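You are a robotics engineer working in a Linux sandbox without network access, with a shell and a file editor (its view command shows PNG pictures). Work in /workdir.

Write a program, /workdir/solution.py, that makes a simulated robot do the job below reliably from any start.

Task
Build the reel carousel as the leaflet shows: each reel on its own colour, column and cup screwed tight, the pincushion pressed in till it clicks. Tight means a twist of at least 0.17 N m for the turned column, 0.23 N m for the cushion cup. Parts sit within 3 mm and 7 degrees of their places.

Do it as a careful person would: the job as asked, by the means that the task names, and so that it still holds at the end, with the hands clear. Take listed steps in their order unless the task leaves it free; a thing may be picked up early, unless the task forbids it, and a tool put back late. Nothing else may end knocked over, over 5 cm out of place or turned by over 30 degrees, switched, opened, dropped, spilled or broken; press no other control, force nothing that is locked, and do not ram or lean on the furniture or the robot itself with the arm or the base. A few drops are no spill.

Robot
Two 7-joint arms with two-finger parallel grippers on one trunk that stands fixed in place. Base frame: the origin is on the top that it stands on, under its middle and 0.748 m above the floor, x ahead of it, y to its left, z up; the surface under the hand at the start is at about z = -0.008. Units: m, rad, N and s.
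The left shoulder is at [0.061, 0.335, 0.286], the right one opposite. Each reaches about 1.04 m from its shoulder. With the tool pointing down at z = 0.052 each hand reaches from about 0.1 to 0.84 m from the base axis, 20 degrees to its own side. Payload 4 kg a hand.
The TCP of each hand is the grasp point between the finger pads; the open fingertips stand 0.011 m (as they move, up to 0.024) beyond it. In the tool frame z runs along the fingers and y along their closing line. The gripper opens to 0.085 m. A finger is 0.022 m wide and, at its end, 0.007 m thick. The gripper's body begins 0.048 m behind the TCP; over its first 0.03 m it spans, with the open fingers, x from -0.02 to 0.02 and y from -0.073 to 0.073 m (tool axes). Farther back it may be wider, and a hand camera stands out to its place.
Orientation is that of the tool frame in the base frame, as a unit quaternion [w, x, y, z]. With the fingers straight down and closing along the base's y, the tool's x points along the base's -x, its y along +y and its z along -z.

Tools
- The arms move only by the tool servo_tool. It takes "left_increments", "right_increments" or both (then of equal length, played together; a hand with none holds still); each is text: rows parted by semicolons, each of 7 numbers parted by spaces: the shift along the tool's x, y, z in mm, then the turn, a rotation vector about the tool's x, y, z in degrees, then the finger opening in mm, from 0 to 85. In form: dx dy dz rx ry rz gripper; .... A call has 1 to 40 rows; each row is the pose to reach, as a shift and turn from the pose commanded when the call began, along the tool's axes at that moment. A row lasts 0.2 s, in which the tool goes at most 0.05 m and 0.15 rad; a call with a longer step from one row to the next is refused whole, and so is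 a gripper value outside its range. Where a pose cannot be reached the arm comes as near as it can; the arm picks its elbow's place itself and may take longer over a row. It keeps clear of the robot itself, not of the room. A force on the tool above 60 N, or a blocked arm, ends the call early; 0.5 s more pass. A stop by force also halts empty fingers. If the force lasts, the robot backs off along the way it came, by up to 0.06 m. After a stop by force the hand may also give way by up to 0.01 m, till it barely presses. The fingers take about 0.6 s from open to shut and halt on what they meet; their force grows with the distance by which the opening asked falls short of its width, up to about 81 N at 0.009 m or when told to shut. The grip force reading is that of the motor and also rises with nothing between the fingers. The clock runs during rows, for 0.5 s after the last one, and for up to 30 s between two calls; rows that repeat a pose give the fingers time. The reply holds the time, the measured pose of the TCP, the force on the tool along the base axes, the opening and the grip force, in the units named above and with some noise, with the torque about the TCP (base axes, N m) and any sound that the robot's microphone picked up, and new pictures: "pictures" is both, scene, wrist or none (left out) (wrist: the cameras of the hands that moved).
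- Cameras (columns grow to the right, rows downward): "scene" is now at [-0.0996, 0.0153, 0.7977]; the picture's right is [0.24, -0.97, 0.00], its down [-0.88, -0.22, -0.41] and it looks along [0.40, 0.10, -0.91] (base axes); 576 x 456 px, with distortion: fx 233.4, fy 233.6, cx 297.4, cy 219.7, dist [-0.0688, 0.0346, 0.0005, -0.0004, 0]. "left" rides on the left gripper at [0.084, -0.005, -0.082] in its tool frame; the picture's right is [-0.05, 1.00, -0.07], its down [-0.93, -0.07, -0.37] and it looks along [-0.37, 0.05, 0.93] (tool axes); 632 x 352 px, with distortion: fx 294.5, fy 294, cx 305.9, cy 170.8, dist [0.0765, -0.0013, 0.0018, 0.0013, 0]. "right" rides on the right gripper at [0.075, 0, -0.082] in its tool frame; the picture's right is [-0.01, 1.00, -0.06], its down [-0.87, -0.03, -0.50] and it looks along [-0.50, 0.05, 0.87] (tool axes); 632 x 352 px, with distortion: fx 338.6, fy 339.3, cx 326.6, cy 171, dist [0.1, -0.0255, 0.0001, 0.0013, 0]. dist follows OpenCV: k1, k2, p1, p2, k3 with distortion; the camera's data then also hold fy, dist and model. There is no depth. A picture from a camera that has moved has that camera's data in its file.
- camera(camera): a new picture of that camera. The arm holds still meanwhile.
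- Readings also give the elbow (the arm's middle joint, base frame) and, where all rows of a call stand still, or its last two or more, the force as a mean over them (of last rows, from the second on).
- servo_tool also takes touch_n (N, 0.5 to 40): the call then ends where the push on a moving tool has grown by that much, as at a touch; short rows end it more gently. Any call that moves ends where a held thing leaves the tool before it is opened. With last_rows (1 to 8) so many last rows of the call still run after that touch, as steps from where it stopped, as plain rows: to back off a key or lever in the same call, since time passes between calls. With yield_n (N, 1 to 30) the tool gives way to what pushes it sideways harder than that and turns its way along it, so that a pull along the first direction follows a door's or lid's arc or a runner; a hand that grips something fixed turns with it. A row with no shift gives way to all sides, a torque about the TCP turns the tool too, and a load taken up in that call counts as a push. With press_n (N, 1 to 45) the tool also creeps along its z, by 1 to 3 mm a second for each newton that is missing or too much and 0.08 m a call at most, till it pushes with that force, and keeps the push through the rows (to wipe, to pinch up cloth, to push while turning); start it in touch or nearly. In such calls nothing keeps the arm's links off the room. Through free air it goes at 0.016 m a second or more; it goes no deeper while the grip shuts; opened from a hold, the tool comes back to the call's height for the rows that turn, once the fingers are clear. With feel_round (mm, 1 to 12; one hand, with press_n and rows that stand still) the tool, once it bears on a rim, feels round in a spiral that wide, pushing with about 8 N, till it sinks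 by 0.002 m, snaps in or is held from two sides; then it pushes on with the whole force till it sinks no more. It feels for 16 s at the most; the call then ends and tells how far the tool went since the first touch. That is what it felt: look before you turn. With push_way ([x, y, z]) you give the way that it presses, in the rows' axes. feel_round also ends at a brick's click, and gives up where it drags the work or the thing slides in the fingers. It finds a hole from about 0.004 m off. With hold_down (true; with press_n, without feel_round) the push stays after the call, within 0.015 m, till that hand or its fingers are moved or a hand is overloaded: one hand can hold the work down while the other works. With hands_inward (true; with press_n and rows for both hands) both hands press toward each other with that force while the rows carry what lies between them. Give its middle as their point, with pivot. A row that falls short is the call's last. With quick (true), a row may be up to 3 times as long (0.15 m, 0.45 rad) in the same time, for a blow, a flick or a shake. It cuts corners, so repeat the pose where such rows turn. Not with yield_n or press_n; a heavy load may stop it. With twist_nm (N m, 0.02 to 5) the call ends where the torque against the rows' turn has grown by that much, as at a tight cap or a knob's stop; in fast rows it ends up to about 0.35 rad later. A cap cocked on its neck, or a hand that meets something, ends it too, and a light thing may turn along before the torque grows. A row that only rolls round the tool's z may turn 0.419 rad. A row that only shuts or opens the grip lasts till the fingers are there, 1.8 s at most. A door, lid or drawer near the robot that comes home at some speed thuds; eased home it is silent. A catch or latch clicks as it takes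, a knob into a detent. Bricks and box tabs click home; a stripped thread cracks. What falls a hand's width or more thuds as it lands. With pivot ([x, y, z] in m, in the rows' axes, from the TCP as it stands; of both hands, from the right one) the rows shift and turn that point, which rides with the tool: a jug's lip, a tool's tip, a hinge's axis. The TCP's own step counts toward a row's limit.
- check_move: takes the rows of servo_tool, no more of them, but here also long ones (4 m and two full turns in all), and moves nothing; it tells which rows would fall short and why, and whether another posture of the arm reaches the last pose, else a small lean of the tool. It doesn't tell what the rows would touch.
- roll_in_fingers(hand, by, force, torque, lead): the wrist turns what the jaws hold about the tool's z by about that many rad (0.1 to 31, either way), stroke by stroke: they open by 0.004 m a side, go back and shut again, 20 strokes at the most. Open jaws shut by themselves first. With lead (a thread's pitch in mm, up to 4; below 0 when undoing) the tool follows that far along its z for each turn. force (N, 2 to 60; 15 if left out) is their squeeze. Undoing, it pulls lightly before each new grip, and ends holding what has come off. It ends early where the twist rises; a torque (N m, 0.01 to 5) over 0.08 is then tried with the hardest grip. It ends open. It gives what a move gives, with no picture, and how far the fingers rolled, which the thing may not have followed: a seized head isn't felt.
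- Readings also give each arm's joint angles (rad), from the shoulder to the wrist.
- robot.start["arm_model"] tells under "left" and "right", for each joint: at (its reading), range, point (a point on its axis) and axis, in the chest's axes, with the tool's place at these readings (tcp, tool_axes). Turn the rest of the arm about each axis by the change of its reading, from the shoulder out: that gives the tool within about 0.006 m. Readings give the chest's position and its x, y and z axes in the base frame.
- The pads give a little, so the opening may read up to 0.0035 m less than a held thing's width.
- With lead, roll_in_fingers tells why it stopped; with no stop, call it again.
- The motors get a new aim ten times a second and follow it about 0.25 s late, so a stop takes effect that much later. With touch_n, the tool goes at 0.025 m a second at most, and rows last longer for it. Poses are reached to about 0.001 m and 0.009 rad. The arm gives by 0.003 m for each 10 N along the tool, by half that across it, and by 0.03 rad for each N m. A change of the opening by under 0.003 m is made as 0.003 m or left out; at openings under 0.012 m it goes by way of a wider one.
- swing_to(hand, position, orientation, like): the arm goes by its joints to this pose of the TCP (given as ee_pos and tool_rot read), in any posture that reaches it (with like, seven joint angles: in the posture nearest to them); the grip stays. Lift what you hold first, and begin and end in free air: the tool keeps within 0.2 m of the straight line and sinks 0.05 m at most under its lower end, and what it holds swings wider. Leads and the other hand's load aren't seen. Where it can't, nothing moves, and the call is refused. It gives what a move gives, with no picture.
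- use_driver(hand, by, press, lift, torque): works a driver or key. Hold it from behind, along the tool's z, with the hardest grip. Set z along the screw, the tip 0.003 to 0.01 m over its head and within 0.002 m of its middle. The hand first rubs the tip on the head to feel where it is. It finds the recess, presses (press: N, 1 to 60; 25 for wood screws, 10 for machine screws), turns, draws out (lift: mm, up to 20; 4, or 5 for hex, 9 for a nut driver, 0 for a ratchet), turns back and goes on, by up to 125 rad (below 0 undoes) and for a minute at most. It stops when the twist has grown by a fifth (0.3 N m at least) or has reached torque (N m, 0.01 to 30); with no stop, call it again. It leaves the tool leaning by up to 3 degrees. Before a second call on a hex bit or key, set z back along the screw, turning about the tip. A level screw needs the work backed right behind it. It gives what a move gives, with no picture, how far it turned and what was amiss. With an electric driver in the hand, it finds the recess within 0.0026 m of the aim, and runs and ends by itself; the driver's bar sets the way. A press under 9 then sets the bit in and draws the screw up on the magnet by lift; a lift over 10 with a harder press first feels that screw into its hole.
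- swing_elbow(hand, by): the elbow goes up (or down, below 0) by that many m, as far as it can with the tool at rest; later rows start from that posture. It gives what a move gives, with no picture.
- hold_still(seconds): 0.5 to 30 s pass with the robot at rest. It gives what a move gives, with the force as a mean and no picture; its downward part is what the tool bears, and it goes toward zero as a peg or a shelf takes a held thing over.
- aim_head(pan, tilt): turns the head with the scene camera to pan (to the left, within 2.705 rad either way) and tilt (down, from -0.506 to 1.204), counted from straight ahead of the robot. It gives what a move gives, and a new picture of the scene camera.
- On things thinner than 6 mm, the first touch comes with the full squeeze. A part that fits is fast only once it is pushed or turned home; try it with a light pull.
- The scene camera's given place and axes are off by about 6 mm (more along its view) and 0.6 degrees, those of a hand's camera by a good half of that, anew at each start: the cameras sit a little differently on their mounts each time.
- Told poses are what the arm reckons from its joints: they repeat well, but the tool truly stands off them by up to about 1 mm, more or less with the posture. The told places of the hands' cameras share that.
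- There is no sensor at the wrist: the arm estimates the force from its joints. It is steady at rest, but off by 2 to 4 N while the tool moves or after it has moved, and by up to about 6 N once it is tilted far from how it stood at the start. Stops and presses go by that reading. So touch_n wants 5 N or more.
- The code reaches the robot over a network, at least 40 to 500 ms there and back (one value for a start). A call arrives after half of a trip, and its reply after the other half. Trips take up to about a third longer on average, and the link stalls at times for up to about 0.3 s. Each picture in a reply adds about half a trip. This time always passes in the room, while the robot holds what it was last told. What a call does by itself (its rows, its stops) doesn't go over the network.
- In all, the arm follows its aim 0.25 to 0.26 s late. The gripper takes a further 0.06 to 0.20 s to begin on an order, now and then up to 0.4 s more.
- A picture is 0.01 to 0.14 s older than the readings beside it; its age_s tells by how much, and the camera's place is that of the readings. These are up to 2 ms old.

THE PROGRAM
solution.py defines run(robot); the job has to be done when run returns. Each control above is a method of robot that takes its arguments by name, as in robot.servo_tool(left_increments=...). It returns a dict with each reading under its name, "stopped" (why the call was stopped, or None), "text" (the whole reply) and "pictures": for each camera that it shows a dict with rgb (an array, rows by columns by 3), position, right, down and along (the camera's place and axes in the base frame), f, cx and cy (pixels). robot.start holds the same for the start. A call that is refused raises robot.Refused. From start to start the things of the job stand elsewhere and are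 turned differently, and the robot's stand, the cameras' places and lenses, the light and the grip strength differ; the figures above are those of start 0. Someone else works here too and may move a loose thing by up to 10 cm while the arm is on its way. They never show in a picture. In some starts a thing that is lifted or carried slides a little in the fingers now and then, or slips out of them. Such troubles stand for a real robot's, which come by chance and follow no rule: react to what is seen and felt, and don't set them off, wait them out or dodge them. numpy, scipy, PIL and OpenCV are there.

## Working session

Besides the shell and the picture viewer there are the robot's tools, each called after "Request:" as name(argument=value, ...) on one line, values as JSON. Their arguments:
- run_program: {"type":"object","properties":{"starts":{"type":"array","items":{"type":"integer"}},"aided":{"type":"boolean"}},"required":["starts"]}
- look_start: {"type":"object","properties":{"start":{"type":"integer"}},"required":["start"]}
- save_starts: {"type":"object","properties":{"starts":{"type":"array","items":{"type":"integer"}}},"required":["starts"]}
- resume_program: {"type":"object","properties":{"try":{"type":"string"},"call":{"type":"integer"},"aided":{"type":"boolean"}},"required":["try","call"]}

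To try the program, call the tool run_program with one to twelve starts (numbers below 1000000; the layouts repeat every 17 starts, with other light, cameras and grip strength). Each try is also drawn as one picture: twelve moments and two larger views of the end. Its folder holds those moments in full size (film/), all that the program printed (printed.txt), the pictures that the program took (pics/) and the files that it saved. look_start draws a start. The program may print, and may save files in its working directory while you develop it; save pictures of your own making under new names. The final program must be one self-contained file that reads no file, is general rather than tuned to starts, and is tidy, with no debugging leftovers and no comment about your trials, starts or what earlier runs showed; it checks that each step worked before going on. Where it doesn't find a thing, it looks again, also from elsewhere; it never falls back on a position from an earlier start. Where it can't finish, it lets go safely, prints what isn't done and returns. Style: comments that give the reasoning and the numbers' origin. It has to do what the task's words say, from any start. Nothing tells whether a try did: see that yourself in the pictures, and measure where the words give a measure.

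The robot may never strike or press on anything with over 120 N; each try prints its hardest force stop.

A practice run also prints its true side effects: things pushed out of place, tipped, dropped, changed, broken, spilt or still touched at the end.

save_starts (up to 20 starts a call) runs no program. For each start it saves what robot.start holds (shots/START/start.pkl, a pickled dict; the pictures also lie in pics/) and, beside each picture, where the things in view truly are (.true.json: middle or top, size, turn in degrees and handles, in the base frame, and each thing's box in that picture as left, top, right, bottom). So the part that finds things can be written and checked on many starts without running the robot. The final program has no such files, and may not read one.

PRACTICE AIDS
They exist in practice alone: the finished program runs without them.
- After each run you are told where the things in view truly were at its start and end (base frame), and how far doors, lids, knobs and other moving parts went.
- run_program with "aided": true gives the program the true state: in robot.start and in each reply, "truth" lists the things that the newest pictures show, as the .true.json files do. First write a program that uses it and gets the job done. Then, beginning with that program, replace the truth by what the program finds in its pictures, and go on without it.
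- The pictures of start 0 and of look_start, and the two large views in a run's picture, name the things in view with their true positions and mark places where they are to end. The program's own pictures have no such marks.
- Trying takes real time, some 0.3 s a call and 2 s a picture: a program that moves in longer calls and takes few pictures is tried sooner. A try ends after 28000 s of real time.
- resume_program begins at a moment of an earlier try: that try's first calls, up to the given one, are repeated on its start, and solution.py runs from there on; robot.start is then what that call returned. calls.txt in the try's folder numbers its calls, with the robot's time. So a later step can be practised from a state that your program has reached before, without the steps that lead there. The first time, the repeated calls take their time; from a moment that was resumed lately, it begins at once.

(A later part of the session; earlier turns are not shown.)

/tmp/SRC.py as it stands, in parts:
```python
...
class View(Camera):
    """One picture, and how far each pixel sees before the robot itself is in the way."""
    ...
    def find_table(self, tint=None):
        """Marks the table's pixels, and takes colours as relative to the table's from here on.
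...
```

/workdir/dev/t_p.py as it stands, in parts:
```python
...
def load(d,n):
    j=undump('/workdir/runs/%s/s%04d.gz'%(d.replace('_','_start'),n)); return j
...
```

```bash
cd /workdir && cat dev/src/j_plan.py
```

```text
# ---------------------------------------------------------------- choosing grips

def grasp_on(part, heading, lean):
    """The pose that has the part's axis 10 mm in from the pads' ends, or as near as its
    surroundings let the pads' lower corner come."""
    width, standing, lying = part.kind.grip
    if part.upright:
        centre, lowest = part.point(0, 0, standing + 8), part.point(0, 0, standing)[2]
    else:
        centre, lowest = part.point(0, 0, lying), part.bottom + 2 * MM
    tip, down = fingertip(width * part.size), Pose(centre, heading, lean).axes[:, 2]
    at = centre - (tip - 0.01) * down
    corner = at[2] + tip * down[2] - 0.011 * abs(np.sin(lean))
    return Pose(at + max(lowest - corner, 0) * UP, heading, lean)


def placing(load, seat, heading):
    """The pose that sets the held part on the seat; a shelf's pegs decide the heading."""
    lean = wrap(np.arctan2(seat.axis @ level(heading), seat.axis[2]) - np.arctan2(load.axis[0], -load.axis[2]))
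    if load.kind is SHELF and seat.seated:
        pegs = bearing(Pose(seat.foot, heading, lean).axes @ load.axes[:, 0])
        heading += wrap(2 * (seat.yaw - pegs)) / 2
    return Pose(seat.middle - Pose(seat.foot, heading, lean).axes @ load.middle, heading, lean)


def opening_for(part):
    return part.kind.grip[0] * part.size + 12 * MM


def headroom(part):
    """How far over its grasp the fingertips are well clear of the part."""
    if not part.upright:
        return (2 * part.kind.radius + 25) * part.size
    return max(part.kind.height - part.kind.grip[1] + 25, 50) * part.size


def cheapest(options):
    return min(options, key=lambda option: option[0])


class Planner:
    """Weighs poses: one point of cost is worth about 20 degrees of lean, or a 7 mm gap."""

    HEADINGS = around(24)
    DETOUR = 5

    def __init__(self, room, mover, parts):
        self.room, self.mover, self.parts = room, mover, parts
        self.failures = []

    def strain(self, arm, gauge, pose, rise):
        cost = 0
        for stage in (pose, pose.shifted(rise * UP)):
            least = gauge(stage)
            if least < -0.01:
                return np.inf
            cost += (max(0.014 - least, 0) / 0.007) ** 2 + 4 * max(0.45 - posture(arm.hand, stage)[1], 0)
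        for other, failed in self.failures:
            if other is arm and norm(failed.at - pose.at) < 0.03:
                cost += 2.5 * np.exp(-np.sum((failed.axes - pose.axes) ** 2) / 1.5)
        return cost

    def joined_to(self, seat):
        return [part for part in self.parts if part.kind not in (BASE, HOLDER)
                and cylinder_gap(seat.balls(), part.cylinders()) < MM]

    def gauge_at(self, arm, seat):
        """The gauge for a hand at a part that sits here, without the parts that carry it."""
        return self.mover.gauge(arm, opening_for(seat), skip=self.joined_to(seat))

    def stroke(self, arm, seat):
        """The first heading and the length of the longest clockwise turn of the hand over a seat."""
        gauge, own = self.gauge_at(arm, seat), bearing(seat.foot - SHOULDER[arm.hand])
        headings = own + np.arange(-2.4, 2.41, 0.1)
        runs = ndimage.label([gauge(grasp_on(seat, heading, 0.0)) > 0.012 for heading in headings])[0]
        if not runs.any():
            return own, 0.0
        longest = headings[runs == np.bincount(runs)[1:].argmax() + 1]
        # Toward the ends of the wrist's range the arm swings its elbow out.
        longest = np.sort(longest[np.argsort(abs(longest - own))[:36]])
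        return longest[-1], longest[-1] - longest[0]

    def way_in(self, arm, load, seat):
        """The cost and the pose of setting the load on the seat."""
        if seat.seated and load.doubtful:
            return np.inf, None
        headings = self.HEADINGS if seat.plumb else bearing(seat.axis) + around(2)
        poses, extra = [placing(load, seat, heading) for heading in headings], 0
        if seat.seated and load.kind in TIGHT:
            # A thread is started by rolling the wrist, so the part has to be on the tool's axis.
            first, length = self.stroke(arm, seat)
            poses, extra = [placing(load, seat, first)], 0.7 * (3.5 - length)
            if abs(poses[0].lean) > 0.06 or norm(load.foot[:2]) > 3 * MM or length < 0.8:
                return np.inf, None
        gauge, rise = self.gauge_at(arm, seat), headroom(seat)
        own = bearing(seat.foot - SHOULDER[arm.hand])
        screens = cylinders_of(part for part in self.parts if norm((part.foot - seat.foot)[:2]) > 0.02)
        spots = seat.point(0, 0, seat.kind.height) + 0.012 * level(around(4))

        def cost(pose):
            # The hand's camera should see the seat from above it, past the column or the cushion.
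            blind = hidden(spots, pose.at + rise * UP + pose.axes @ arm.lens_at, screens).mean()
            return self.strain(arm, gauge, pose, rise) + 0.1 * abs(wrap(pose.heading - own)) + 2 * blind

        return cheapest((cost(pose) + extra, pose) for pose in poses)

    def push(self, arm, part):
        """The cost, the arm and the pose of having the shut fingertips on the part's top."""
        gauge, now = self.mover.gauge(arm, 0.0, skip=self.joined_to(part)), arm.pose
        top = part.point(0, 0, part.kind.height)
        poses = [Pose(top, now.heading + turn, lean) for turn in around(12) for lean in (0, -0.3, 0.3)]
        poses = [pose.shifted(-fingertip(0) * pose.axes[:, 2]) for pose in poses]
        return cheapest((self.strain(arm, gauge, pose, 0.03) + 8 * abs(pose.lean) + 2 * norm(pose.at - now.at)
                         + 0.2 * abs(wrap(pose.heading - now.heading)), arm, pose) for pose in poses)

    def grips(self, part):
        """The part and poses to take it with, in groups that leave it alike in the fingers."""
        if part.kind is SHELF and part.plumb:
            return [(part, [grasp_on(part, heading + turn, lean) for turn in (0, np.pi)])
                    for heading in self.HEADINGS[:12] for lean in np.arange(-0.75, 0.76, 0.25)]
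        if part.plumb:
            return [(part, [grasp_on(part, heading, lean) for heading in self.HEADINGS])
                    for lean in np.arange(-1, 0.81, 0.2)]
        # The jaws have to close across its axis.
        ends = [part] + [part.moved(np.zeros(3), turn_by(np.pi * part.axes[:, 1]))] * (part.kind in (DOWEL, REEL))
        return [(end, [grasp_on(end, bearing(side * end.axis), side * lean)]) for end in ends
                for side in (1, -1) for lean in [*np.arange(-1.05, 1.1, 0.15), end.tilt]]

    def transfer(self, part, goal):
        """The cost of taking the part straight to the goal, the arm, the pose and the part as taken."""
        options = []
        for arm in self.mover.arms.values():
            gauge, now = self.mover.gauge(arm, opening_for(part)), arm.pose
            for end, poses in self.grips(part):
                cost, pose = cheapest((self.strain(arm, gauge, pose, headroom(part)) + norm(pose.at - now.at)
                                       + 0.1 * abs(wrap(pose.heading - now.heading)), pose) for pose in poses)
                # The lean that is needed is best shared out between taking and setting down.
                later = placing(end.held(pose.at, pose.axes), goal, 0.0).lean * goal.plumb
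                options.append((cost + 1.5 * abs(pose.lean + later), arm, pose, end))
        best = np.inf, None, None, part
        for cost, arm, pose, end in sorted(options, key=lambda option: option[0]):
            if cost < best[0] - 0.2:
                cost += self.way_in(arm, end.held(pose.at, pose.axes), goal)[0]
                best = cheapest([best, (cost, arm, pose, end)])
        return best

    def spots(self, part, seat):
        """The costs and places of some roomy spots on the table, on the way to the seat."""
        cells = self.room.cells[::5, ::5][self.room.top[::5, ::5]]
        spots = np.c_[cells, np.full(len(cells), self.room.floor)]
        awkward = np.min([abs(norm((spots - shoulder)[:, :2]) - 0.46) for shoulder in SHOULDER.values()], 0)
        costs = (2 * norm(spots - part.foot) + norm(spots - seat.foot)
                 + 20 * np.maximum(np.maximum(0.15 - spots[:, 0], awkward - 0.15), 0))
        cylinders, options, chosen = cylinders_of(self.parts), [], []
        for k in np.argsort(costs)[:500]:
            ball = np.r_[spots[k] + 0.01 * UP, part.kind.radius * part.size][None]
            room = min(cylinder_gap(ball, cylinders), self.room.thing_gap(ball),
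                       self.room.wall_gap(ball) - 0.03)
            if room > 0.012:
                options.append((costs[k] + 40 * max(0.07 - room, 0), k))
        for cost, k in sorted(options):
            if all(norm(spots[k] - other) > 0.09 for _, other in chosen):
                chosen.append((cost, spots[k]))
        return chosen[:10]

    def onward(self, part, seat, way_to):
        """Where the part goes next, and what way_to gives for that goal after the cost.

        If not to its seat, it goes to the table for a new grip: upright if possible, else on
        its side, turned so that it can be stood up from there.
        """
        best = *way_to(seat), seat
        if best[0] > self.DETOUR:
            spots, cylinders = self.spots(part, seat), cylinders_of(self.parts)
            upright = resting(part.kind, part.size, 0)
            stops = [(cost, upright.moved(spot), seat) for cost, spot in spots]
            stops += [(cost + 2 * self.DETOUR, resting(part.kind, part.size, tilt, yaw).moved(spot),
                       upright.moved(spot)) for tilt in part.kind.tilts if 0 < tilt < min(part.tilt + 0.1, 2)
                      for cost, spot in spots[:3] for yaw in around(6)]
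            for cost, stop, after in stops:
                if cost + self.DETOUR < best[0] - 2 and cylinder_gap(stop.balls(), cylinders) > 0.01:
                    more, *way = way_to(stop)
                    cost += self.DETOUR + more
                    if cost < best[0] - 1:
                        best = cheapest([best, (cost + min(self.transfer(stop, after)[0], 50), *way, stop)])
        if best[0] == np.inf:
            raise Trouble(f"there is no room to handle the {part.kind.name}")
        return best[1:]

    def grasp(self, part, seat):
        """The arm and the pose to take the part with, so that it can go on to its seat."""
        self.parts.remove(part)
        arm, pose, end, _ = self.onward(part, seat, lambda goal: self.transfer(part, goal))
        # A part that no hand can get at is left out of the list, and so is looked for anew.
        self.parts.append(part)
        part.become(end)
        return arm, pose

    def delivery(self, arm, seat):
        """The pose and the goal to set the arm's load down at."""
        part = arm.load.carried(arm.at, arm.axes)
        return self.onward(part, seat, lambda goal: self.way_in(arm, arm.load, goal))
```

```bash
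cd /workdir && cat dev/src/k_job.py
```

```text
# ---------------------------------------------------------------- the job

# In the leaflet's order: the height of each part's foot over the table when it is home, and
# how far above that it first meets its stud, hole or peg (mm); the push that takes it home.
Joint = namedtuple("Joint", "height way push")
JOINTS = {COLUMN: Joint(22, 12, 8), DOWEL: Joint(5, 17, 12), REEL: Joint(22, 48, 6),
          SHELF: Joint(117, 30, 6), CUP: Joint(137, 10, 8), CUSHION: Joint(157, 8, 10),
          THIMBLE: Joint(124.5, 15, 6)}
PITCH = 1.25 * MM
TIGHT = {COLUMN: 0.17, CUP: 0.23}


class Job:
    def __init__(self, robot):
        self.link, self.room, self.parts = Link(robot), Room(), []
        self.mover = Mover(self.link, self.room, self.parts)
        self.eyes = Eyes(self.link, self.room, self.mover, self.parts)
        self.planner = Planner(self.room, self.mover, self.parts)
        self.arm, self.aim, self.last_seen, self.misses = self.mover.arms["left"], None, {}, 0

    def seated(self, kind):
        return [part for part in self.parts if part.kind is kind and part.seated]

    def seats(self, kind):
        base, height = self.eyes.base, JOINTS[kind].height
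        # The leaflet has the shelf's pegs in line with the red and the white disc.
        axes = base.axes @ turn_z(bearing(HOLES[self.eyes.discs.index("red")]))
        if kind in (DOWEL, REEL):
            feet = base.world(HOLES + height * UP)
        elif kind is THIMBLE:
            feet = [self.seated(SHELF)[0].point(x, 0, height - JOINTS[SHELF].height) for x in PEGS]
        else:
            feet = [base.point(0, 0, height)]
        seats = [Part(kind, foot, axes, base.size) for foot in feet]
        for seat in seats:
            seat.seated = True
        return seats

    def free_seats(self, kind):
        """The seats that are still empty, by their numbers."""
        return {k: seat for k, seat in enumerate(self.seats(kind))
                if all(norm((seat.foot - other.foot)[:2]) > 0.02 for other in self.seated(kind))}

    def seat_for(self, part):
        free = self.free_seats(part.kind)
        if part.seated or not part.thread:
            return min(self.seats(part.kind) if part.seated else free.values(),
                       key=lambda seat: min(norm((seat.foot - part.foot)[:2]), 0.02))
        reels = [part] + [reel for reel in self.eyes.loose(REEL) if reel is not part and reel.thread]
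        name = name_colours([np.median(reel.thread, 0) for reel in reels],
                            [self.eyes.discs[k] for k in free])[0]
        return free[self.eyes.discs.index(name)]

    def press(self, force, rows=6, **options):
        """Pushes straight down with this force."""
        return self.arm.rows([np.zeros(6)] * rows, press_n=force,
                             push_way=(-UP @ self.arm.axes).tolist(), **options)

    def release(self, part):
        """Opens the fingers and takes the push off: the arm gives by about 0.5 mm for each N."""
        self.arm.grip(opening_for(part), max(self.arm.reading("force")[2] - 2, 0) * 0.5 * MM)

    def holds(self, part):
        """Whether the jaws have halted on about its width; a fallen part may be held anywhere."""
        if self.arm.reading("grip_force") < 25:
            # The squeeze is off, so the width says nothing until the fingers have settled.
            self.link.call("hold_still", seconds=1)
        short = part.kind.grip[0] * part.size - self.arm.width
        return -5 * MM < short < (12 if part.doubtful else 6) * MM and self.arm.width > 3 * MM

    def check_grip(self, part=None):
        part = part or self.arm.load
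        if not self.holds(part):
            raise Trouble(f"the fingers don't hold the {part.kind.name}")

    def find(self, kind):
        """The next loose part of this kind; one that has fallen is taken first."""
        eyes = self.eyes
        focus = self.last_seen.pop(kind, eyes.base.middle)
        if eyes.missing(kind) and kind in eyes.fallen:
            eyes.rummage(kind, focus, list(self.free_seats(kind).values()))
        if not eyes.search([kind], focus):
            eyes.fallen.add(kind)
        if not eyes.loose(kind):
            raise Trouble(f"no {kind.name} is to be seen")
        part = min(eyes.loose(kind), key=lambda part: norm(part.foot - eyes.base.foot) + part.upright)
        self.last_seen[kind] = part.middle
        return part

    def pick(self, kind):
        part = self.find(kind)
        seat = self.seat_for(part)
        off = seat.local(part.foot)
        if part.tilt < 0.15 and norm(off[:2]) < 3 and off[2] < JOINTS[kind].way + 1:
            # It has fallen right onto its seat.
            part.seated = True
            return
        arm, pose = self.arm, self.aim = self.planner.grasp(part, seat)
        arm.opening, rise = opening_for(part), headroom(part) * UP
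        self.mover.travel(arm, pose.shifted(rise), rest=1)
        self.eyes.confirm(self.eyes.picture(arm), part)
        turn = 0 if part.plumb else wrap(2 * (bearing(part.axis) - pose.heading)) / 2
        pose = grasp_on(part, pose.heading + turn, pose.lean)
        if norm(pose.at - self.aim.at) > 8 * MM or abs(turn) > 0.2:
            raise Trouble(f"the {kind.name} has moved")
        arm.straight(pose.shifted(rise * 0.7))
        if arm.straight(pose, 5 * MM, touch_n=8):
            if arm.at[2] > pose.at[2] + 4 * MM:
                self.parts.remove(part)
                self.eyes.fallen.add(kind)
                raise Trouble(f"the fingers met something on their way to the {kind.name}")
            pose = pose.shifted((arm.at[2] - pose.at[2] + 2 * MM) * UP)
        if norm(arm.at - pose.at) > 0.7 * MM:
            arm.straight(pose)
        arm.grip(0)
        arm.load, self.misses = part.held(arm.at, arm.axes), 0
        arm.load.foot[1] = 0
        self.parts.remove(part)
        self.check_grip()
        arm.straight(arm.pose.shifted(rise), 12 * MM)
        self.check_grip()

    def carry(self, pose):
        """Brings the load to a pose, and measures it and the base from there."""
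        self.mover.travel(self.arm, pose, rest=1)
        self.check_grip()
        view = self.eyes.picture(self.arm)
        self.eyes.sight_load(view, self.arm)
        self.eyes.sight_base(view)

    def let_go(self):
        part = self.arm.load.carried(self.arm.at, self.arm.axes)
        self.release(part)
        self.arm.load = None
        self.last_seen[part.kind] = part.middle
        if part.plumb:
            part.axes = turn_z(part.yaw)
            self.parts.append(part)
        return part

    def rise_from(self, part):
        self.arm.straight(self.arm.pose.shifted(headroom(part) * UP), 15 * MM, rest=1)

    def put_down(self, pose, spot):
        """Puts the load on the table, to be gripped anew by either hand."""
        arm = self.arm
        self.carry(pose.shifted(0.03 * UP))
        pose = placing(arm.load, spot, pose.heading)
        arm.straight(pose.shifted(9 * MM * UP), 10 * MM)
        arm.straight(pose.shifted(-6 * MM * UP), 1.5 * MM, touch_n=5)
        self.check_grip()
        part = self.let_go()
        part.foot[2], part.doubtful = self.room.floor, False
        self.eyes.fallen.add(part.kind)
        self.rise_from(part)

    def deliver(self):
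        arm, kind = self.arm, self.arm.load.kind
        pose, seat = self.planner.delivery(arm, self.seat_for(arm.load))
        self.aim, way = pose, JOINTS[kind].way * seat.size
        if not seat.seated:
            return self.put_down(pose, seat)
        self.carry(pose.shifted((way + 0.016) * UP))
        seat = self.seat_for(arm.load)
        pose = placing(arm.load, seat, pose.heading)
        if norm((pose.at - self.aim.at)[:2]) > 8 * MM:
            raise Trouble(f"the {kind.name} is not over its seat")
        for height in (9 * MM, 4 * MM):
            arm.straight(pose.shifted((way + height) * UP), 8 * MM)
            self.check_grip()
        arm.straight(pose.shifted(-2 * MM * UP), 2 * MM, touch_n=5)
        self.check_grip()
        if arm.at[2] - pose.at[2] > way - 3 * MM:
            self.press(8, 3, feel_round=4 + 4 * self.misses)
            self.check_grip()
        self.press(JOINTS[kind].push)
        self.check_grip()
        # The cup's thread begins right at its mouth, so it alone need not have sunk yet.
        if kind is not CUP and arm.at[2] - pose.at[2] > way - 2 * MM:
            self.misses += 1
            arm.load.doubtful = self.misses > 1
            raise Trouble(f"the {kind.name} did not go in")
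        if kind in TIGHT:
            arm.roll(self.planner.stroke(arm, seat)[1], PITCH)
        part = self.let_go()
        part.seated = True
        return self.rise_from(part)

    def tighten(self, kind):
        """Tells whether the thread bears its twist with some to spare, four times running.

        The torque reading is noisy, so one stop proves nothing. The push keeps the loose base
        from turning along; the pads would slide at about half of their squeeze.
        """
        for _ in range(4):
            self.press(min(0.35 * float(self.arm.reading("grip_force")), 22), 5)
            if not self.arm.roll(0.2, PITCH, 0.04, twist_nm=TIGHT[kind] + 0.08):
                return False
        return True

    def screw(self, part):
        """Turns the part down in strokes of the wrist until it is tight."""
        seat = self.seat_for(part)
        arm = self.arm = max(self.mover.arms.values(),
                             key=lambda arm: self.planner.stroke(arm, seat)[1] * (1 + (arm is self.arm)))
        first, length = self.planner.stroke(arm, seat)
        if length < 0.8:
            raise Trouble(f"there is no room to turn the {part.kind.name}")
        self.aim, arm.opening = grasp_on(part, first, 0.0), opening_for(part)
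        self.mover.travel(arm, self.aim.shifted(headroom(part) * UP))
        if arm.straight(self.aim, 5 * MM, touch_n=8):
            raise Trouble(f"the fingers met something on their way to the {part.kind.name}")
        snug = False
        # The longer thread, the cup's, has under eight turns.
        for _ in range(int(12 * 2 * np.pi / length)):
            arm.straight(grasp_on(part, first, 0.0))
            arm.grip(0)
            self.check_grip(part)
            if snug and self.tighten(part.kind):
                part.tight = True
                self.release(part)
                return self.rise_from(part)
            self.press(10, 4)
            left = wrap(arm.pose.heading - first + length / 2) + length / 2
            snug = arm.roll(left, PITCH, 0.3, twist_nm=0.2)
            self.release(part)
            turned = wrap(first - length / 2 - arm.pose.heading) + length / 2
            part.foot[2] = max(seat.foot[2], part.foot[2] - PITCH * turned / (2 * np.pi))
            arm.roll(-turned)
        raise Trouble(f"the {part.kind.name} does not get tight")

    def push_home(self, part):
        """Presses on the part's top with the shut fingertips, which cannot slide as the pads do."""
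        _, arm, pose = cheapest(self.planner.push(arm, part) for arm in self.mover.arms.values())
        self.arm, self.aim, arm.opening = arm, pose, 0.0
        self.mover.travel(arm, pose.shifted(0.03 * UP), rest=4)
        if not arm.straight(pose.shifted(-8 * MM * UP), 3 * MM, touch_n=6):
            raise Trouble(f"the fingertips don't meet the {part.kind.name}")
        self.press(20, 4)
        # A push fit takes up to 36 N, and the force reading may be 6 N off.
        self.press(43, 8)
        part.foot[2] = arm.at[2] + fingertip(0) * arm.axes[2, 2] - part.kind.height * part.size
        arm.straight(arm.pose.shifted(0.03 * UP), 10 * MM)
        arm.opening = opening_for(part)
        arm.straight(pose.shifted(0.03 * UP), rest=2)

    def inspect(self, part):
        """Looks at a part on its seat, and forgets it if it isn't there. Returns the seat."""
        view = self.eyes.picture(self.arm)
        for _ in range(3):
            self.eyes.sight_base(view)
            seat = self.seat_for(part)
            if norm(seat.middle - view.at) < 0.4 and Outline(view, seat, self.eyes.others(part)).share > 0.4:
                seen = self.eyes.sight_seated(view, part, seat)
                if seen:
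                    part.foot, part.axes = np.r_[seat.foot[:2], seen.foot[2]], seen.axes
                    return seat
            view = self.eyes.look_at(seat.middle, 0.22)
        self.parts.remove(part)
        self.eyes.fallen.add(part.kind)
        raise Trouble(f"the {part.kind.name} is not on its seat")

    def finish(self, part):
        """Makes fast a part that has been set on its seat, and checks it."""
        kind, felt = part.kind, part.foot[2]
        seat = self.inspect(part)
        # Heights are seen to about 2.5 mm and felt to about 1.5 mm, unless the pads have slid.
        if kind in TIGHT:
            if not part.tight:
                self.screw(part)
            self.eyes.find_base()
            for each in self.seated(SHELF) + [part]:
                seat = self.inspect(each)
        elif kind is CUSHION or max(felt, part.foot[2] - 1.5 * MM) > seat.foot[2] + 2.5 * MM and kind is not SHELF:
            self.push_home(part)
            if kind is CUSHION and not self.link.clicks:
                raise Trouble("the pincushion has not clicked")
        askew = kind is SHELF and abs(wrap(2 * (part.yaw - seat.yaw))) / 2 > np.radians(4)
        if askew or part.foot[2] > seat.foot[2] + 5 * MM:
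            part.seated = kind in TIGHT
            raise Trouble(f"the {kind.name} does not sit right")
        part.foot, part.checked = seat.foot, True

    def recover(self):
        """Notes what has failed or been lost, and takes the hand up out of the work."""
        arm = self.arm
        if self.aim:
            self.planner.failures.append((arm, self.aim))
        if arm.load and not self.holds(arm.load):
            self.eyes.fallen.add(arm.load.kind)
            self.last_seen[arm.load.kind] = np.r_[arm.at[:2], self.room.floor + 0.04]
            arm.grip(max(opening_for(arm.load), arm.width + 8 * MM))
            arm.load = None
        if not arm.load and arm.width > arm.opening + 2 * MM:
            arm.grip(arm.width + 8 * MM)
        if self.aim and norm((arm.at - self.aim.at)[:2]) < 0.03:
            arm.straight(arm.pose.shifted(max(self.aim.at[2] + 0.07 - arm.at[2], 0) * UP), 12 * MM)

    def step(self, kind):
        self.aim = None
        unchecked = [part for part in self.seated(kind) if not part.checked]
        if not self.eyes.base:
            self.prepare()
        elif unchecked:
            self.finish(unchecked[0])
        elif self.arm.load:
            self.deliver()
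        else:
            self.pick(kind)

    def count(self, kind):
        return sum(part.checked for part in self.seated(kind))

    def install(self, kind):
        """Gets one more part of this kind home."""
        done, troubles, self.link.clicks = self.count(kind), 0, 0
        for _ in range(30):
            try:
                self.step(kind)
            except Trouble as trouble:
                troubles += 1
                self.recover()
                if troubles > 7:
                    raise
                print(f"Trying again: {trouble}.")
            if self.count(kind) > done:
                return
        raise Trouble(f"no grip on the {kind.name} will do for its seat")

    def prepare(self):
        self.eyes.overview(self.link.robot.start)
        self.eyes.turn_head(-0.5)
        self.mover.leave_start()
        self.eyes.get_ready()
        self.eyes.search(KIT, self.eyes.base.foot)

    def build(self):
        for kind in JOINTS:
            while self.count(kind) < KIT[kind]:
                self.install(kind)

    def stand_back(self):
        if self.arm.load:
            self.arm.load.doubtful = True
            self.deliver()
        for arm in self.mover.arms.values():
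            self.mover.park(arm)


def run(robot):
    job = Job(robot)
    for stage in (job.build, job.stand_back):
        try:
            stage()
        except Trouble as trouble:
            print(f"Giving up: {trouble}.")
    undone = [f"{KIT[kind] - job.count(kind)} x {kind.name}" for kind in JOINTS if job.count(kind) < KIT[kind]]
    print("Not fitted: " + ", ".join(undone) if undone else "The carousel is built.")
```

```bash
cd /workdir && cat dev/mk.sh dev/tail.py dev/ed.py dev/lib.py dev/sv.py dev/sum.py dev/lg.sh; ls dev runs | head -150
```

```text
#!/bin/bash
# mk.sh [state.gz|-] [experiment.py]
cd /workdir; cat dev/src/*.py dev/tail.py > solution.py
if [ -n "$1" ] && [ "$1" != - ]; then echo "STATE='$(base64 -w0 $1)'" >> solution.py; else echo "STATE=None" >> solution.py; fi
[ -n "$2" ] && cat $2 >> solution.py
python3 -c "import solution"


# ======== dev only
import pickle,sys,time,traceback,os,gzip
np.set_printoptions(precision=2,suppress=True,linewidth=220)
Part.tight=Part.doubtful=False
class Dev:
    n=0; depth=0; job=None; nv=0; truth=None
def log(*a): print(*a,file=Dev.log)
class Out:
    def write(s,t):
        Dev.log.write(t)
    def flush(s): pass
def dump(tag):
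    j=Dev.job; r=j.link.robot; rd=j.link.readings; j.link.robot=None
    j.link.readings={k:v for k,v in rd.items() if k not in('pictures','arm_model')}
    class P(pickle.Pickler):
        def persistent_id(s,o):
            if isinstance(o,Kind): return next(k for k,v in globals().items() if v is o)
            if isinstance(o,type) and globals().get(o.__name__) is o and o.__module__==Job.__module__: return o.__name__
    d=j.room.distances; c=j.room.cells; j.room.distances=j.room.cells=None
    with gzip.open(f'{tag}.gz','wb',1) as f: P(f).dump((Dev.n,j))
    j.link.robot=r; j.link.readings=rd; j.room.distances=d; j.room.cells=c
def undump(f,G=None):
    G=G or globals()
    class U(pickle.Unpickler):
        def persistent_load(s,k): return G[k]
    n,j=U(gzip.open(f,'rb')).load(); j.room.cells=G['Room']().cells; j.room.rebuild(); return n,j
_call=Link.call
def call(self,control,**k):
    r=_call(self,control,**k); Dev.n+=1
    if control=='servo_tool':
        h='left' if 'left_increments' in k else 'right'; a=Dev.job.mover.arms[h]; p=a.pose
        keys=('clock','left_','right_','chest','head pan','left joints','right joints')
        ex=' | '.join(l for l in r['text'].split('\n') if not l.startswith(keys)).replace("the commanded pose is now the measured one","").replace("the force on the tool changed by as much as was asked; the commanded pose now lies on the row's line, as far along as the tool got","TOUCH")
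        log(f"  #{Dev.n} t{r['clock']:.0f} {h[0]} n{k[h+'_increments'].count(';')+1}",{x:v for x,v in k.items() if 'incr' not in x and x!='push_way'} or '',(p.at*1000).round(1),'h%.2f l%.2f'%p[1:],'F',r[h+'_force'],'Mz',r[h+'_moment'][2],'w%.1f/%.0f g%.0f'%(a.width*1000,a.opening*1000,r[h+'_grip_force']),'e%.2f'%norm(posture(h,p)[0]-a.reading('elbow')),'q%.1f,%.1f,%.1f'%tuple(a.reading('joint angles')[[1,2,4]]),ex[:300])
    elif control!='camera': log(f"  #{Dev.n}",control,k,r.get(k.get('hand','')+'_joint angles',''))
    return r
Link.call=call
_view=Eyes.view
def view(self,cam,reply):
    v=_view(self,cam,reply); a=self.mover.arms.get(cam); Dev.truth=reply.get('truth')
    def pp(p): return (p.kind.name,p.foot,p.axes,p.size,p.seated)
    with gzip.open(f'v{Dev.n:04d}.gz','wb',1) as f:
        pickle.dump(dict(reply['pictures'][cam],cam=cam,corr=a.correction if a else np.zeros(6),tint=self.tints[cam],floor=self.room.floor,parts=[pp(p) for p in self.parts],load=a and a.load and pp(a.load.carried(a.at,a.axes)),state={k:x for k,x in self.link.readings.items() if k not in('pictures','truth','arm_model')},truth=Dev.truth),f)
    log(f'  #{Dev.n} picture {cam}')
    return v
Eyes.view=view
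def trace(cls,name,before=None,after=None):
    f=getattr(cls,name)
    def g(self,*a,**k):
        t=time.process_time(); b=before and before(self,*a,**k)
        try: r=f(self,*a,**k)
        except Trouble as e:
            if not hasattr(e,'seen'): e.seen=1; log(f'!! TROUBLE #{Dev.n} in {name}: {e}'); dump(f'e{Dev.n:04d}')
            raise
        if after: after(self,r,b,time.process_time()-t,*a,**k)
        return r
    setattr(cls,name,g)
def desc(p): return f'{p.kind.name}{(p.middle*1000).round(0)}'+('' if p.upright else f'axis{p.axis.round(1)}')
def terr(p):
    T=[t for t in Dev.truth or [] if p.kind.name.split()[-1] in t['name'].split()[-1]]
    if not T: return ''
    t=min(T,key=lambda t:norm(p.middle-t['centre'])); return f" err{((p.middle-t['centre'])*1000).round(1)} tilt{t['tilt']} {t['name'].split()[0]}"
for nm in('pick','deliver','finish','put_down','prepare'):
    trace(Job,nm,lambda s,*a,nm=nm:(log(f"== {nm} #{Dev.n} t{s.link.readings['clock']:.0f}",*[x.name if isinstance(x,Kind) else desc(x) for x in a[-1:]]),dump(f's{Dev.n:04d}')))
trace(Planner,'grasp',None,lambda s,r,b,t,p,seat:log('  grasp',desc(p),r[0].hand,'h%.2f l%.2f'%r[1][1:],'cpu%.1f'%t))
trace(Eyes,'notice',lambda s,v:list(s.parts),lambda s,r,b,t,v:(set(b)!=set(s.parts) or t>1) and log('  notice +',[desc(p)+terr(p) for p in s.parts if p not in b and (p.kind is not DOWEL or not p.upright)],'-',[desc(p) for p in b if p not in s.parts],'cpu%.1f'%t))
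trace(Eyes,'confirm',lambda s,v,p:p.foot.copy(),lambda s,r,b,t,v,p:log('  confirm',((p.foot-b)*1000).round(1),'m%.2f'%Outline(v,p,s.others(p)).match(),terr(p)))
trace(Eyes,'sight_base',lambda s,v:copy(s.base),lambda s,r,b,t,v:log('  base',((s.base.foot-b.foot)*1000).round(1),'dyaw%.3f yaw%.1f'%(wrap(s.base.yaw-b.yaw),np.degrees(s.base.yaw)),'share%.2f m%.2f'%((o:=Outline(v,s.base,s.others(s.base))).share,o.match()),terr(s.base)))
trace(Eyes,'sight_load',lambda s,v,a:copy(a.load),lambda s,r,b,t,v,a:log('  load d',((a.load.foot-b.foot)*1000).round(1),'foot',(a.load.foot*1000).round(1),'tilt%.3f'%np.cross(b.axis,a.load.axis)[1],'share%.2f m%.2f m0 %.2f'%((o:=Outline(v,p:=a.load.carried(a.at,a.axes),s.parts)).share,o.match(),Outline(v,b.carried(a.at,a.axes),s.parts).match()),terr(p),'cpu%.1f'%t))
trace(Eyes,'sight_seated',None,lambda s,r,b,t,v,p,seat:log('  seated',p.kind.name,'felt',((p.foot-seat.foot)*1000).round(1),r and ('seen',((r.foot-seat.foot)*1000).round(1).tolist(),'yaw%.3f'%(wrap(2*(r.yaw-seat.yaw))/2),'share%.2f m%.2f'%((o:=Outline(v,r,s.others(p))).share,o.match())),terr(seat),(np.median(p.thread,0),s.discs[int(round(bearing(s.base.local(seat.foot))/np.pi*3))%6]) if p.thread else ''))
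trace(Eyes,'get_ready',None,lambda s,r,b,t:log('  calib',*[a.correction*1000 for a in s.mover.arms.values()],desc(s.base),'size%.4f'%(s.base.size*1000),terr(s.base),s.discs))
trace(Eyes,'find_base',lambda s:copy(s.base),lambda s,r,b,t:log('  find_base',((s.base.foot-b.foot)*1000).round(1),'dyaw%.3f'%wrap(s.base.yaw-b.yaw),'red%.0f'%np.degrees(wrap(s.base.yaw+s.discs.index('red')*np.pi/3)),[t['yaw'] for t in Dev.truth or [] if 'base' in t['name']],'cpu%.1f'%t))
trace(Eyes,'rummage',lambda s,*a:list(s.parts),lambda s,r,b,t,k,f,seats:log('  rummage',k.name,(f*1000).round(),[desc(p)+terr(p) for p in s.parts if p not in b],'cpu%.1f'%t))
trace(Job,'push_home',None,lambda s,r,b,t,p:log('   pushed %.1f'%((p.foot[2]-s.seat_for(p).foot[2])*1000),'clicks',s.link.clicks))
_tri=triangulate
def triangulate(views,guesses,known):
    r=_tri(views,guesses,known); log('  tri',r[0] and desc(r[0])+terr(r[0]),'%.2f'%r[1]); return r
_init=Job.__init__
def init(self,robot):
    Dev.job=self
    if STATE:
        import base64,io
        Dev.n,j=undump(io.BytesIO(base64.b64decode(STATE))); self.__dict__=j.__dict__; self.link.robot=robot; self.mover.dice=np.random.default_rng(0)
    else: _init(self,robot)
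Job.__init__=init
_run=run
def run(robot):
    Dev.log=open('log.txt','w',buffering=1); out=sys.stdout; sys.stdout=Out()
    try:
        if 'experiment' in globals(): experiment(Job(robot))
        else: _run(robot)
    except Exception: log(traceback.format_exc()); print(traceback.format_exc()[-300:],file=out)
    dump(f's{Dev.n:04d}'); log(f"== END #{Dev.n} t{Dev.job.link.readings['clock']:.0f} cpu{time.process_time():.0f}")
    sys.stdout=out
def sub(p,*pairs):
    p='/workdir/dev/src/'+p if '/' not in p else p; s=open(p).read()
    for a,b in pairs:
        assert a in s,(p,a); s=s.replace(a,b)
    open(p,'w').write(s)
def between(p,a,b,new):
    p='/workdir/dev/src/'+p if '/' not in p else p; s=open(p).read()
    i=s.index(a); j=s.index(b,i+1) if b else len(s)
    open(p,'w').write(s[:i]+new+s[j:])
import glob,pickle,sys,time
from PIL import Image
exec(compile(''.join(open(f).read() for f in sorted(glob.glob('/workdir/dev/src/*.py'))),'/tmp/SRC.py','exec'))
open('/tmp/SRC.py','w').write(''.join(open(f).read() for f in sorted(glob.glob('/workdir/dev/src/*.py'))))
np.set_printoptions(precision=2,suppress=True,linewidth=200)
KN={'carousel base':BASE,'reel dowel':DOWEL,'cotton reel':REEL,'thimble shelf':SHELF,'steel thimble':THIMBLE,'turned column':COLUMN,'cushion cup':CUP,'pincushion':CUSHION,'dowel holder':HOLDER}
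class FL:
    def __init__(s,r): s.readings=r
def mkview(f,tints=None,corr=np.zeros(6)):
    p=pickle.load(open(f,'rb')); cam=p['cam']; v=View(p,corr); v.p=p; v.file=f; v.cam=cam
    for h in SIDE:
        a=Arm(FL(p['state']),h)
        if h==cam: v.cover_fingers(a.at,a.axes,min(a.width,.085),0.004); v.cover_balls(stand_balls(cam))
        else: v.cover_balls(a.balls())
    v.cover_balls(MAST)
    if tints is not None:
        v.find_table(tints.get(cam)); tints.setdefault(cam,v.table_tint)
    return v
def tparts(truth,size):
    out=[]
    for t in truth:
        for k,kind in KN.items():
            if k in t['name']:
                R=turn_z(np.radians(t['yaw']))@turn_y(np.radians(t['tilt'])); h=kind.bulk[:,3].max()
                p=Part(kind,np.array(t['centre'])-R[:,2]*h/2*size,R,size); p.name=t['name']; out.append(p)
    return out
def tsize(d):
    T=pickle.load(open(d+'/truth.pkl','rb')).values()
    return [t for t in T if t['name']=='carousel base'][0]['size'][0]/184
def draw(v,parts,k=3,crop=True,pad=12,screens=(),col=(255,0,255),text=None,out=None):
    P=[Outline(v,p,screens).pixels for p in parts]; A=np.vstack(P+[np.zeros((0,2))])
    if crop and len(A): lo=np.maximum(A.min(0)-pad,0).astype(int); hi=(A.max(0)+pad).astype(int)
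    else: lo=np.zeros(2,int); hi=np.array([v.width,v.height])
    a=v.lens['rgb'][lo[1]:hi[1],lo[0]:hi[0]]
    if out: k=out/max(a.shape[:2])
    a=cv2.resize(np.ascontiguousarray(a),None,fx=k,fy=k,interpolation=cv2.INTER_CUBIC)
    for q in (A-lo+0.5)*k-0.5: cv2.circle(a,tuple(np.int32(q*16)),12,col,-1,cv2.LINE_AA,4)
    if text: cv2.putText(a,text,(2,11),0,0.4,(255,255,0))
    return a
def mont(ims,cols,out='/workdir/dev/a.png'):
    H=max(a.shape[0] for a in ims);W=max(a.shape[1] for a in ims);R=(len(ims)+cols-1)//cols
    M=np.zeros((R*H,cols*W,3),np.uint8)
    for i,a in enumerate(ims): M[i//cols*H:i//cols*H+a.shape[0],i%cols*W:i%cols*W+a.shape[1]]=a
    Image.fromarray(M).save(out)
DIRS=['/workdir/runs/009_start1']+['/workdir/runs/010_start%d'%i for i in(3,4,5,7,9,11,12,15,16)]
import gzip
KBN={k.name:k for k in list(globals().values()) if isinstance(k,Kind)}
def up(t):
    p=Part(KBN[t[0]],*t[1:4]); p.seated=t[4]; return p
def lv(f):
    p=pickle.load(gzip.open(f,'rb')); cam=p['cam']; v=View(p,p['corr']); v.p=p; v.cam=cam; v.file=f
    B=[MAST]
    for h in SIDE:
        a=Arm.__new__(Arm); a.link=FL(p['state']); a.hand=h
        if h==cam: v.arm=a
        B.append(stand_balls(cam) if h==cam else a.balls())
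    v.cover_balls(np.vstack(B))
    if cam in SIDE: a=v.arm; v.cover_fingers(a.at,a.axes,min(a.width,.085),0.0015)
    v.find_table(p['tint']); v.parts=[up(t) for t in p['parts']]; v.load=p['load'] and up(p['load'])
    return v
def undump(f):
    G=globals()
    class U(pickle.Unpickler):
        def persistent_load(s,k): return G[k]
    n,j=U(gzip.open(f,'rb')).load(); j.room.cells=Room().cells; j.room.rebuild(); return j
def show(v,k=1.0,lines=True):
    a=v.lens['rgb'].copy(); a=np.uint8(255*(a/255.)**0.8)
    if lines: a[cv2.morphologyEx(v.clear,cv2.MORPH_GRADIENT,np.ones((2,2)))>0]=(255,255,0)
    a=cv2.resize(a,None,fx=k,fy=k,interpolation=cv2.INTER_CUBIC); L=v.parts+([v.load] if v.load else [])
    for p in L if lines else []:
        for q in (Outline(v,p,[o for o in L if o is not p]).pixels+0.5)*k-0.5: cv2.circle(a,tuple(np.int32(q*16)),10,(0,255,255) if p is v.load else (255,0,255),-1,cv2.LINE_AA,4)
    cv2.putText(a,'/'.join(v.file.split('/')[-2:]),(2,11),0,0.4,(255,255,0)); return a
def views_of(d,lo=0,hi=9999,hands=True):
    """views with final calibration"""
    d='/workdir/runs/'+d.replace('_','_start'); j=undump(sorted(glob.glob(d+'/s*.gz'))[1 if glob.glob(d+'/s0000.gz') else 0])
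    for f in sorted(glob.glob(d+'/v*.gz')):
        if lo<=int(f[-7:-3])<=hi:
            v=lv(f); v.n=int(f[-7:-3]); v.job=j
            if v.cam=='scene':
                if hands: continue
            else: v.correct(j.mover.arms[v.cam].correction)
            yield v
def truth0(d):
    T={}
    for f in sorted(glob.glob('/workdir/runs/'+d.replace('_','_start')+'/v00[0-5]*.gz')):
        for t in pickle.load(gzip.open(f))['truth'] or []: T[(t['name'],tuple(np.round(t['centre'],2)))]=t
    return list(T.values())
from lib import *
# sv.py cols scale [raw] run:n ...
A=sys.argv[3:]; raw=A[0]=='raw'; A=A[raw:]; fs=[]
for a in A:
    if ':' in a: d,a=a.split(':')
    fs.append(min(glob.glob('/workdir/runs/%s/v*.gz'%d.replace('_','_start')),key=lambda f:abs(int(f[-7:-3])-int(a)-.1)))
mont([show(lv(f),float(sys.argv[2]),not raw) for f in fs],int(sys.argv[1]))
import sys,glob,re
import numpy as np
pat=sys.argv[1]; what=sys.argv[2] if len(sys.argv)>2 else 't'
for d in sorted(glob.glob(f'/workdir/runs/{pat}*'),key=lambda d:(d.split('_')[0],int(d.split('start')[1]))):
    L=open(d+'/log.txt').read().split('\n'); out=[]; n=0; kind=''
    for i,l in enumerate(L):
        m=re.match(r'  #(\d+)',l)
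        if m: n=m[1]
        if l.startswith('== pick'): kind=l.split()[-1]
        if 't' in what and (l.startswith('!!') or 'Error' in l): out.append(l.replace('!! TROUBLE ',''))
        if 'w' in what and l.startswith('   twist'): out.append(l[9:])
        if 'w' in what and l.startswith('== finish') and ('cup' in l or 'column' in l): out.append('\n   '+l.split()[2]+kind)
        if 'f' in what and 'feel_round' in l: out.append(f'feel#{n} {kind}')
        if 's' in what and re.search(r"sound|click|thud",l): out.append(f'#{n} {kind} '+l[l.rfind("{'"):][:70])
        if 'd' in what and l.startswith('== put_down'): out.append(f'down#{n} {kind}')
        if 'p' in what and l.startswith('   pushed'): out.append(f'{kind}'+l[9:40])
        if l.startswith('== END'): out.append(l[3:])
    print(d.split('/')[-1],(' ' if what=='w' else ' | ').join(out))
#!/bin/bash
# lg.sh 017_1 from to [width]
awk -v a=$2 -v b=$3 '/^  #[0-9]+/{n=substr($1,2)+0} n>=a && n<=b' /workdir/runs/${1/_/_start}/log.txt | sed "s/ {'stopped.*//; s/ {'the left.*//; s/ {'the right.*//; s/stopped in row/stop/; s/ (\(left\|right\) hand)//; s/Mz \S* //" | cut -c1-${4:-170}
dev:
a.png
b.png
cal.pkl
col.pkl
collect.py
crop.py
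dims.py
e1.py
e2.py
e3.py
e4.py
e5.py
e6.py
ed.py
kin0.py
lay.py
lg.sh
lib.py
m0.png
m1.png
mk.sh
mont.py
rect.py
src
src_018
st.py
sum.py
sv.py
t1.py
t2.py
t3.py
t4.py
t5.py
t6.py
t_b.py
t_c.py
t_h.py
t_j.py
t_k.py
t_k2.py
t_k3.py
t_l.py
t_p.py
t_r.py
t_s.py
t_u.py
t_v.py
tail.py
tr.py
x1.py
x2.py
x3.py
x4.py
x5.py
x6.py
x7.py
x8.py
xlib.py

runs:
002_start1
003_start0
004_start17
005_start17
006_start17
007_start17
008_start17
009_start1
009_start14
010_start11
010_start12
010_start14
010_start15
010_start16
010_start2
010_start3
010_start4
010_start5
010_start7
010_start9
011_start8
011_start9
012_start8
012_start9
013_start9
014_start9
015_start9
016_start9
017_start0
017_start1
017_start2
017_start3
017_start4
017_start5
017_start6
017_start7
018_start10
018_start11
018_start12
018_start13
018_start14
018_start15
018_start16
018_start8
019_start16
020_start16
021_start16
022_start10
022_start11
022_start13
022_start14
022_start20
022_start21
022_start22
022_start26
022_start31
022_start33
022_start35
022_start36
```

Request:
save_starts(starts=[100,101,102,103,104,105,106,107,108,109,110,111,112,113,114,115,116,117,118,119])

```text
shots/100: start.pkl, pics/000_scene.true.json, pics/000_right.true.json, pics/000_left.true.json
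shots/101: start.pkl, pics/000_scene.true.json, pics/000_right.true.json, pics/000_left.true.json
shots/102: start.pkl, pics/000_scene.true.json, pics/000_right.true.json, pics/000_left.true.json
shots/103: start.pkl, pics/000_scene.true.json, pics/000_right.true.json, pics/000_left.true.json
shots/104: start.pkl, pics/000_scene.true.json, pics/000_right.true.json, pics/000_left.true.json
shots/105: start.pkl, pics/000_scene.true.json, pics/000_right.true.json, pics/000_left.true.json
shots/106: start.pkl, pics/000_scene.true.json, pics/000_right.true.json, pics/000_left.true.json
shots/107: start.pkl, pics/000_scene.true.json, pics/000_right.true.json, pics/000_left.true.json
shots/108: start.pkl, pics/000_scene.true.json, pics/000_right.true.json, pics/000_left.true.json
shots/109: start.pkl, pics/000_scene.true.json, pics/000_right.true.json, pics/000_left.true.json
shots/110: start.pkl, pics/000_scene.true.json, pics/000_right.true.json, pics/000_left.true.json
shots/111: start.pkl, pics/000_scene.true.json, pics/000_right.true.json, pics/000_left.true.json
shots/112: start.pkl, pics/000_scene.true.json, pics/000_right.true.json, pics/000_left.true.json
shots/113: start.pkl, pics/000_scene.true.json, pics/000_right.true.json, pics/000_left.true.json
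shots/114: start.pkl, pics/000_scene.true.json, pics/000_right.true.json, pics/000_left.true.json
shots/115: start.pkl, pics/000_scene.true.json, pics/000_right.true.json, pics/000_left.true.json
shots/116: start.pkl, pics/000_scene.true.json, pics/000_right.true.json, pics/000_left.true.json
shots/117: start.pkl, pics/000_scene.true.json, pics/000_right.true.json, pics/000_left.true.json
shots/118: start.pkl, pics/000_scene.true.json, pics/000_right.true.json, pics/000_left.true.json
shots/119: start.pkl, pics/000_scene.true.json, pics/000_right.true.json, pics/000_left.true.json
```

```bash
cd /workdir && ls shots | tr '\n' ' '; cat dev/t_b.py; df -h /workdir | tail -1
```

```text
0 1 10 100 101 102 103 104 105 106 107 108 109 11 110 111 112 113 114 115 116 117 118 119 12 13 14 15 16 17 18 19 2 3 4 5 6 7 8 9 from lib import *
d='/workdir/runs/022_start26/'; j=undump(sorted(glob.glob(d+'s*.gz'))[-1]); ims=[]
for f in sorted(glob.glob(d+'v*.gz'))[2:]:
    v=lv(f); P=j.eyes.places(v,1.3)
    B=Part(BASE,np.array([.314,.18,-.002]),np.eye(3),1.03*MM); _,i,o=blob_spots(B)
    print(f[-8:],[(round(s*1000,2),round(m,2),round(sc,2)) for s in np.arange(0.91,1.11,.03)*MM for p,m,sc in detect(v,BASE,s,P)],np.median(v.sample(v.colour,v.project(i)),0),v.table_tint)
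    ims+=[show(v,0.8),cv2.resize(np.uint8(np.dstack([likeness(v,'wood'),v.table*.5,likeness(v,'brown')])*255),None,fx=.8,fy=.8)]
mont(ims[:2],2)
/dev/vda        252G  3.6G   78G   5% /
```

Request:
save_starts(starts=[120,121,122,123,124,125,126,127,128,129,130,131,132,133,134,135,136,137,138,26])

```text
shots/120: start.pkl, pics/000_scene.true.json, pics/000_right.true.json, pics/000_left.true.json
shots/121: start.pkl, pics/000_scene.true.json, pics/000_right.true.json, pics/000_left.true.json
shots/122: start.pkl, pics/000_scene.true.json, pics/000_right.true.json, pics/000_left.true.json
shots/123: start.pkl, pics/000_scene.true.json, pics/000_right.true.json, pics/000_left.true.json
shots/124: start.pkl, pics/000_scene.true.json, pics/000_right.true.json, pics/000_left.true.json
shots/125: start.pkl, pics/000_scene.true.json, pics/000_right.true.json, pics/000_left.true.json
shots/126: start.pkl, pics/000_scene.true.json, pics/000_right.true.json, pics/000_left.true.json
shots/127: start.pkl, pics/000_scene.true.json, pics/000_right.true.json, pics/000_left.true.json
shots/128: start.pkl, pics/000_scene.true.json, pics/000_right.true.json, pics/000_left.true.json
shots/129: start.pkl, pics/000_scene.true.json, pics/000_right.true.json, pics/000_left.true.json
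shots/130: start.pkl, pics/000_scene.true.json, pics/000_right.true.json, pics/000_left.true.json
shots/131: start.pkl, pics/000_scene.true.json, pics/000_right.true.json, pics/000_left.true.json
shots/132: start.pkl, pics/000_scene.true.json, pics/000_right.true.json, pics/000_left.true.json
shots/133: start.pkl, pics/000_scene.true.json, pics/000_right.true.json, pics/000_left.true.json
shots/134: start.pkl, pics/000_scene.true.json, pics/000_right.true.json, pics/000_left.true.json
shots/135: start.pkl, pics/000_scene.true.json, pics/000_right.true.json, pics/000_left.true.json
shots/136: start.pkl, pics/000_scene.true.json, pics/000_right.true.json, pics/000_left.true.json
shots/137: start.pkl, pics/000_scene.true.json, pics/000_right.true.json, pics/000_left.true.json
shots/138: start.pkl, pics/000_scene.true.json, pics/000_right.true.json, pics/000_left.true.json
shots/26: start.pkl, pics/000_scene.true.json, pics/000_right.true.json, pics/000_left.true.json
```

```bash
cd /workdir/dev && cat > t_e.py <<'E'
from lib import *
import os
rows=[]
for s in sorted(map(int,os.listdir('../shots'))):
    st=pickle.load(open(f'../shots/{s}/start.pkl','rb'))
    for cam,p in st['pictures'].items():
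        v=View(p,np.zeros(6)); v.find_table()
        med=np.median(p['rgb'][v.table>0],0); rows.append((med.max(),s,cam,med,(p['rgb'].max(-1)>250).mean(),v.table.mean(),v.table_tint,v.noise))
rows.sort(key=lambda r:r[0])
for cam in ('scene','left','right'):
    R=[r for r in rows if r[2]==cam]
    print(cam,[int(r[0]) for r in R])
    for r in R[:2]+R[-4:]: print('  ',r[1],r[3],'clip%.2f table%.2f'%r[4:6],r[6],'%.1f'%r[7])
    T=np.array([r[6] for r in R]); print('  tint range',T.min(0),T.max(0),'noise',max(r[7] for r in R))
E
OMP_NUM_THREADS=1 python3 t_e.py
```

```text
scene [81, 81, 87, 91, 91, 92, 96, 96, 97, 102, 102, 103, 104, 105, 105, 106, 107, 107, 109, 109, 109, 110, 113, 114, 115, 116, 117, 117, 117, 118, 119, 119, 119, 120, 121, 122, 124, 124, 124, 127, 127, 128, 128, 128, 129, 130, 130, 133, 135, 136, 142, 143, 144, 144, 147, 150, 160, 172, 173, 247]
   104 [66. 79. 81.] clip0.00 table0.32 [-0.17  0.02] 1.4
   115 [72. 81. 76.] clip0.00 table0.19 [-0.11 -0.06] 2.5
   15 [160. 150. 129.] clip0.01 table0.24 [ 0.06 -0.13] 2.6
   18 [123. 172. 145.] clip0.00 table0.23 [-0.32 -0.15] 2.7
   100 [135. 173. 147.] clip0.01 table0.25 [-0.24 -0.14] 1.8
   26 [213. 247. 236.] clip0.27 table0.22 [-0.12 -0.03] 2.2
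  tint range [-0.5  -0.23] [0.06 0.12] noise 2.7054145336151123
left [74, 81, 85, 88, 89, 90, 90, 92, 92, 92, 92, 95, 97, 98, 98, 98, 100, 101, 106, 106, 108, 108, 108, 108, 109, 110, 112, 115, 115, 116, 116, 116, 117, 117, 117, 118, 119, 121, 122, 125, 125, 127, 129, 133, 135, 138, 138, 138, 139, 139, 142, 142, 143, 143, 150, 167, 167, 176, 176, 255]
   138 [74. 73. 68.] clip0.00 table0.49 [ 0.02 -0.06] 1.2
   1 [72. 81. 71.] clip0.00 table0.61 [-0.11 -0.12] 1.2
   122 [149. 167. 163.] clip0.01 table0.32 [-0.11 -0.03] 1.2
   18 [139. 176. 157.] clip0.00 table0.47 [-0.23 -0.11] 2.3
   100 [133. 176. 152.] clip0.01 table0.49 [-0.27 -0.14] 1.3
   103 [255. 255. 255.] clip0.84 table0.83 [-0. -0.] 1.2
  tint range [-0.29 -0.23] [0.02 0.04] noise 2.476100444793701
right [78, 88, 89, 90, 92, 93, 94, 94, 96, 96, 99, 100, 101, 103, 103, 105, 106, 107, 109, 109, 110, 110, 111, 113, 114, 114, 114, 116, 116, 117, 118, 119, 122, 123, 124, 125, 125, 126, 127, 128, 129, 131, 131, 132, 133, 137, 138, 138, 139, 145, 148, 148, 149, 149, 149, 152, 153, 155, 157, 191]
   104 [63. 76. 78.] clip0.00 table0.46 [-0.17  0.02] 1.2
   129 [69. 88. 87.] clip0.00 table0.54 [-0.21 -0.  ] 1.5
   112 [117. 153. 136.] clip0.00 table0.49 [-0.25 -0.11] 2.2
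   125 [127. 155. 127.] clip0.00 table0.61 [-0.19 -0.19] 1.4
   114 [130. 157. 155.] clip0.00 table0.44 [-0.17 -0.01] 2.3
   18 [125. 191. 152.] clip0.00 table0.48 [-0.4  -0.21] 1.6
  tint range [-0.4  -0.21] [-0.06  0.1 ] noise 2.5312962532043457
```

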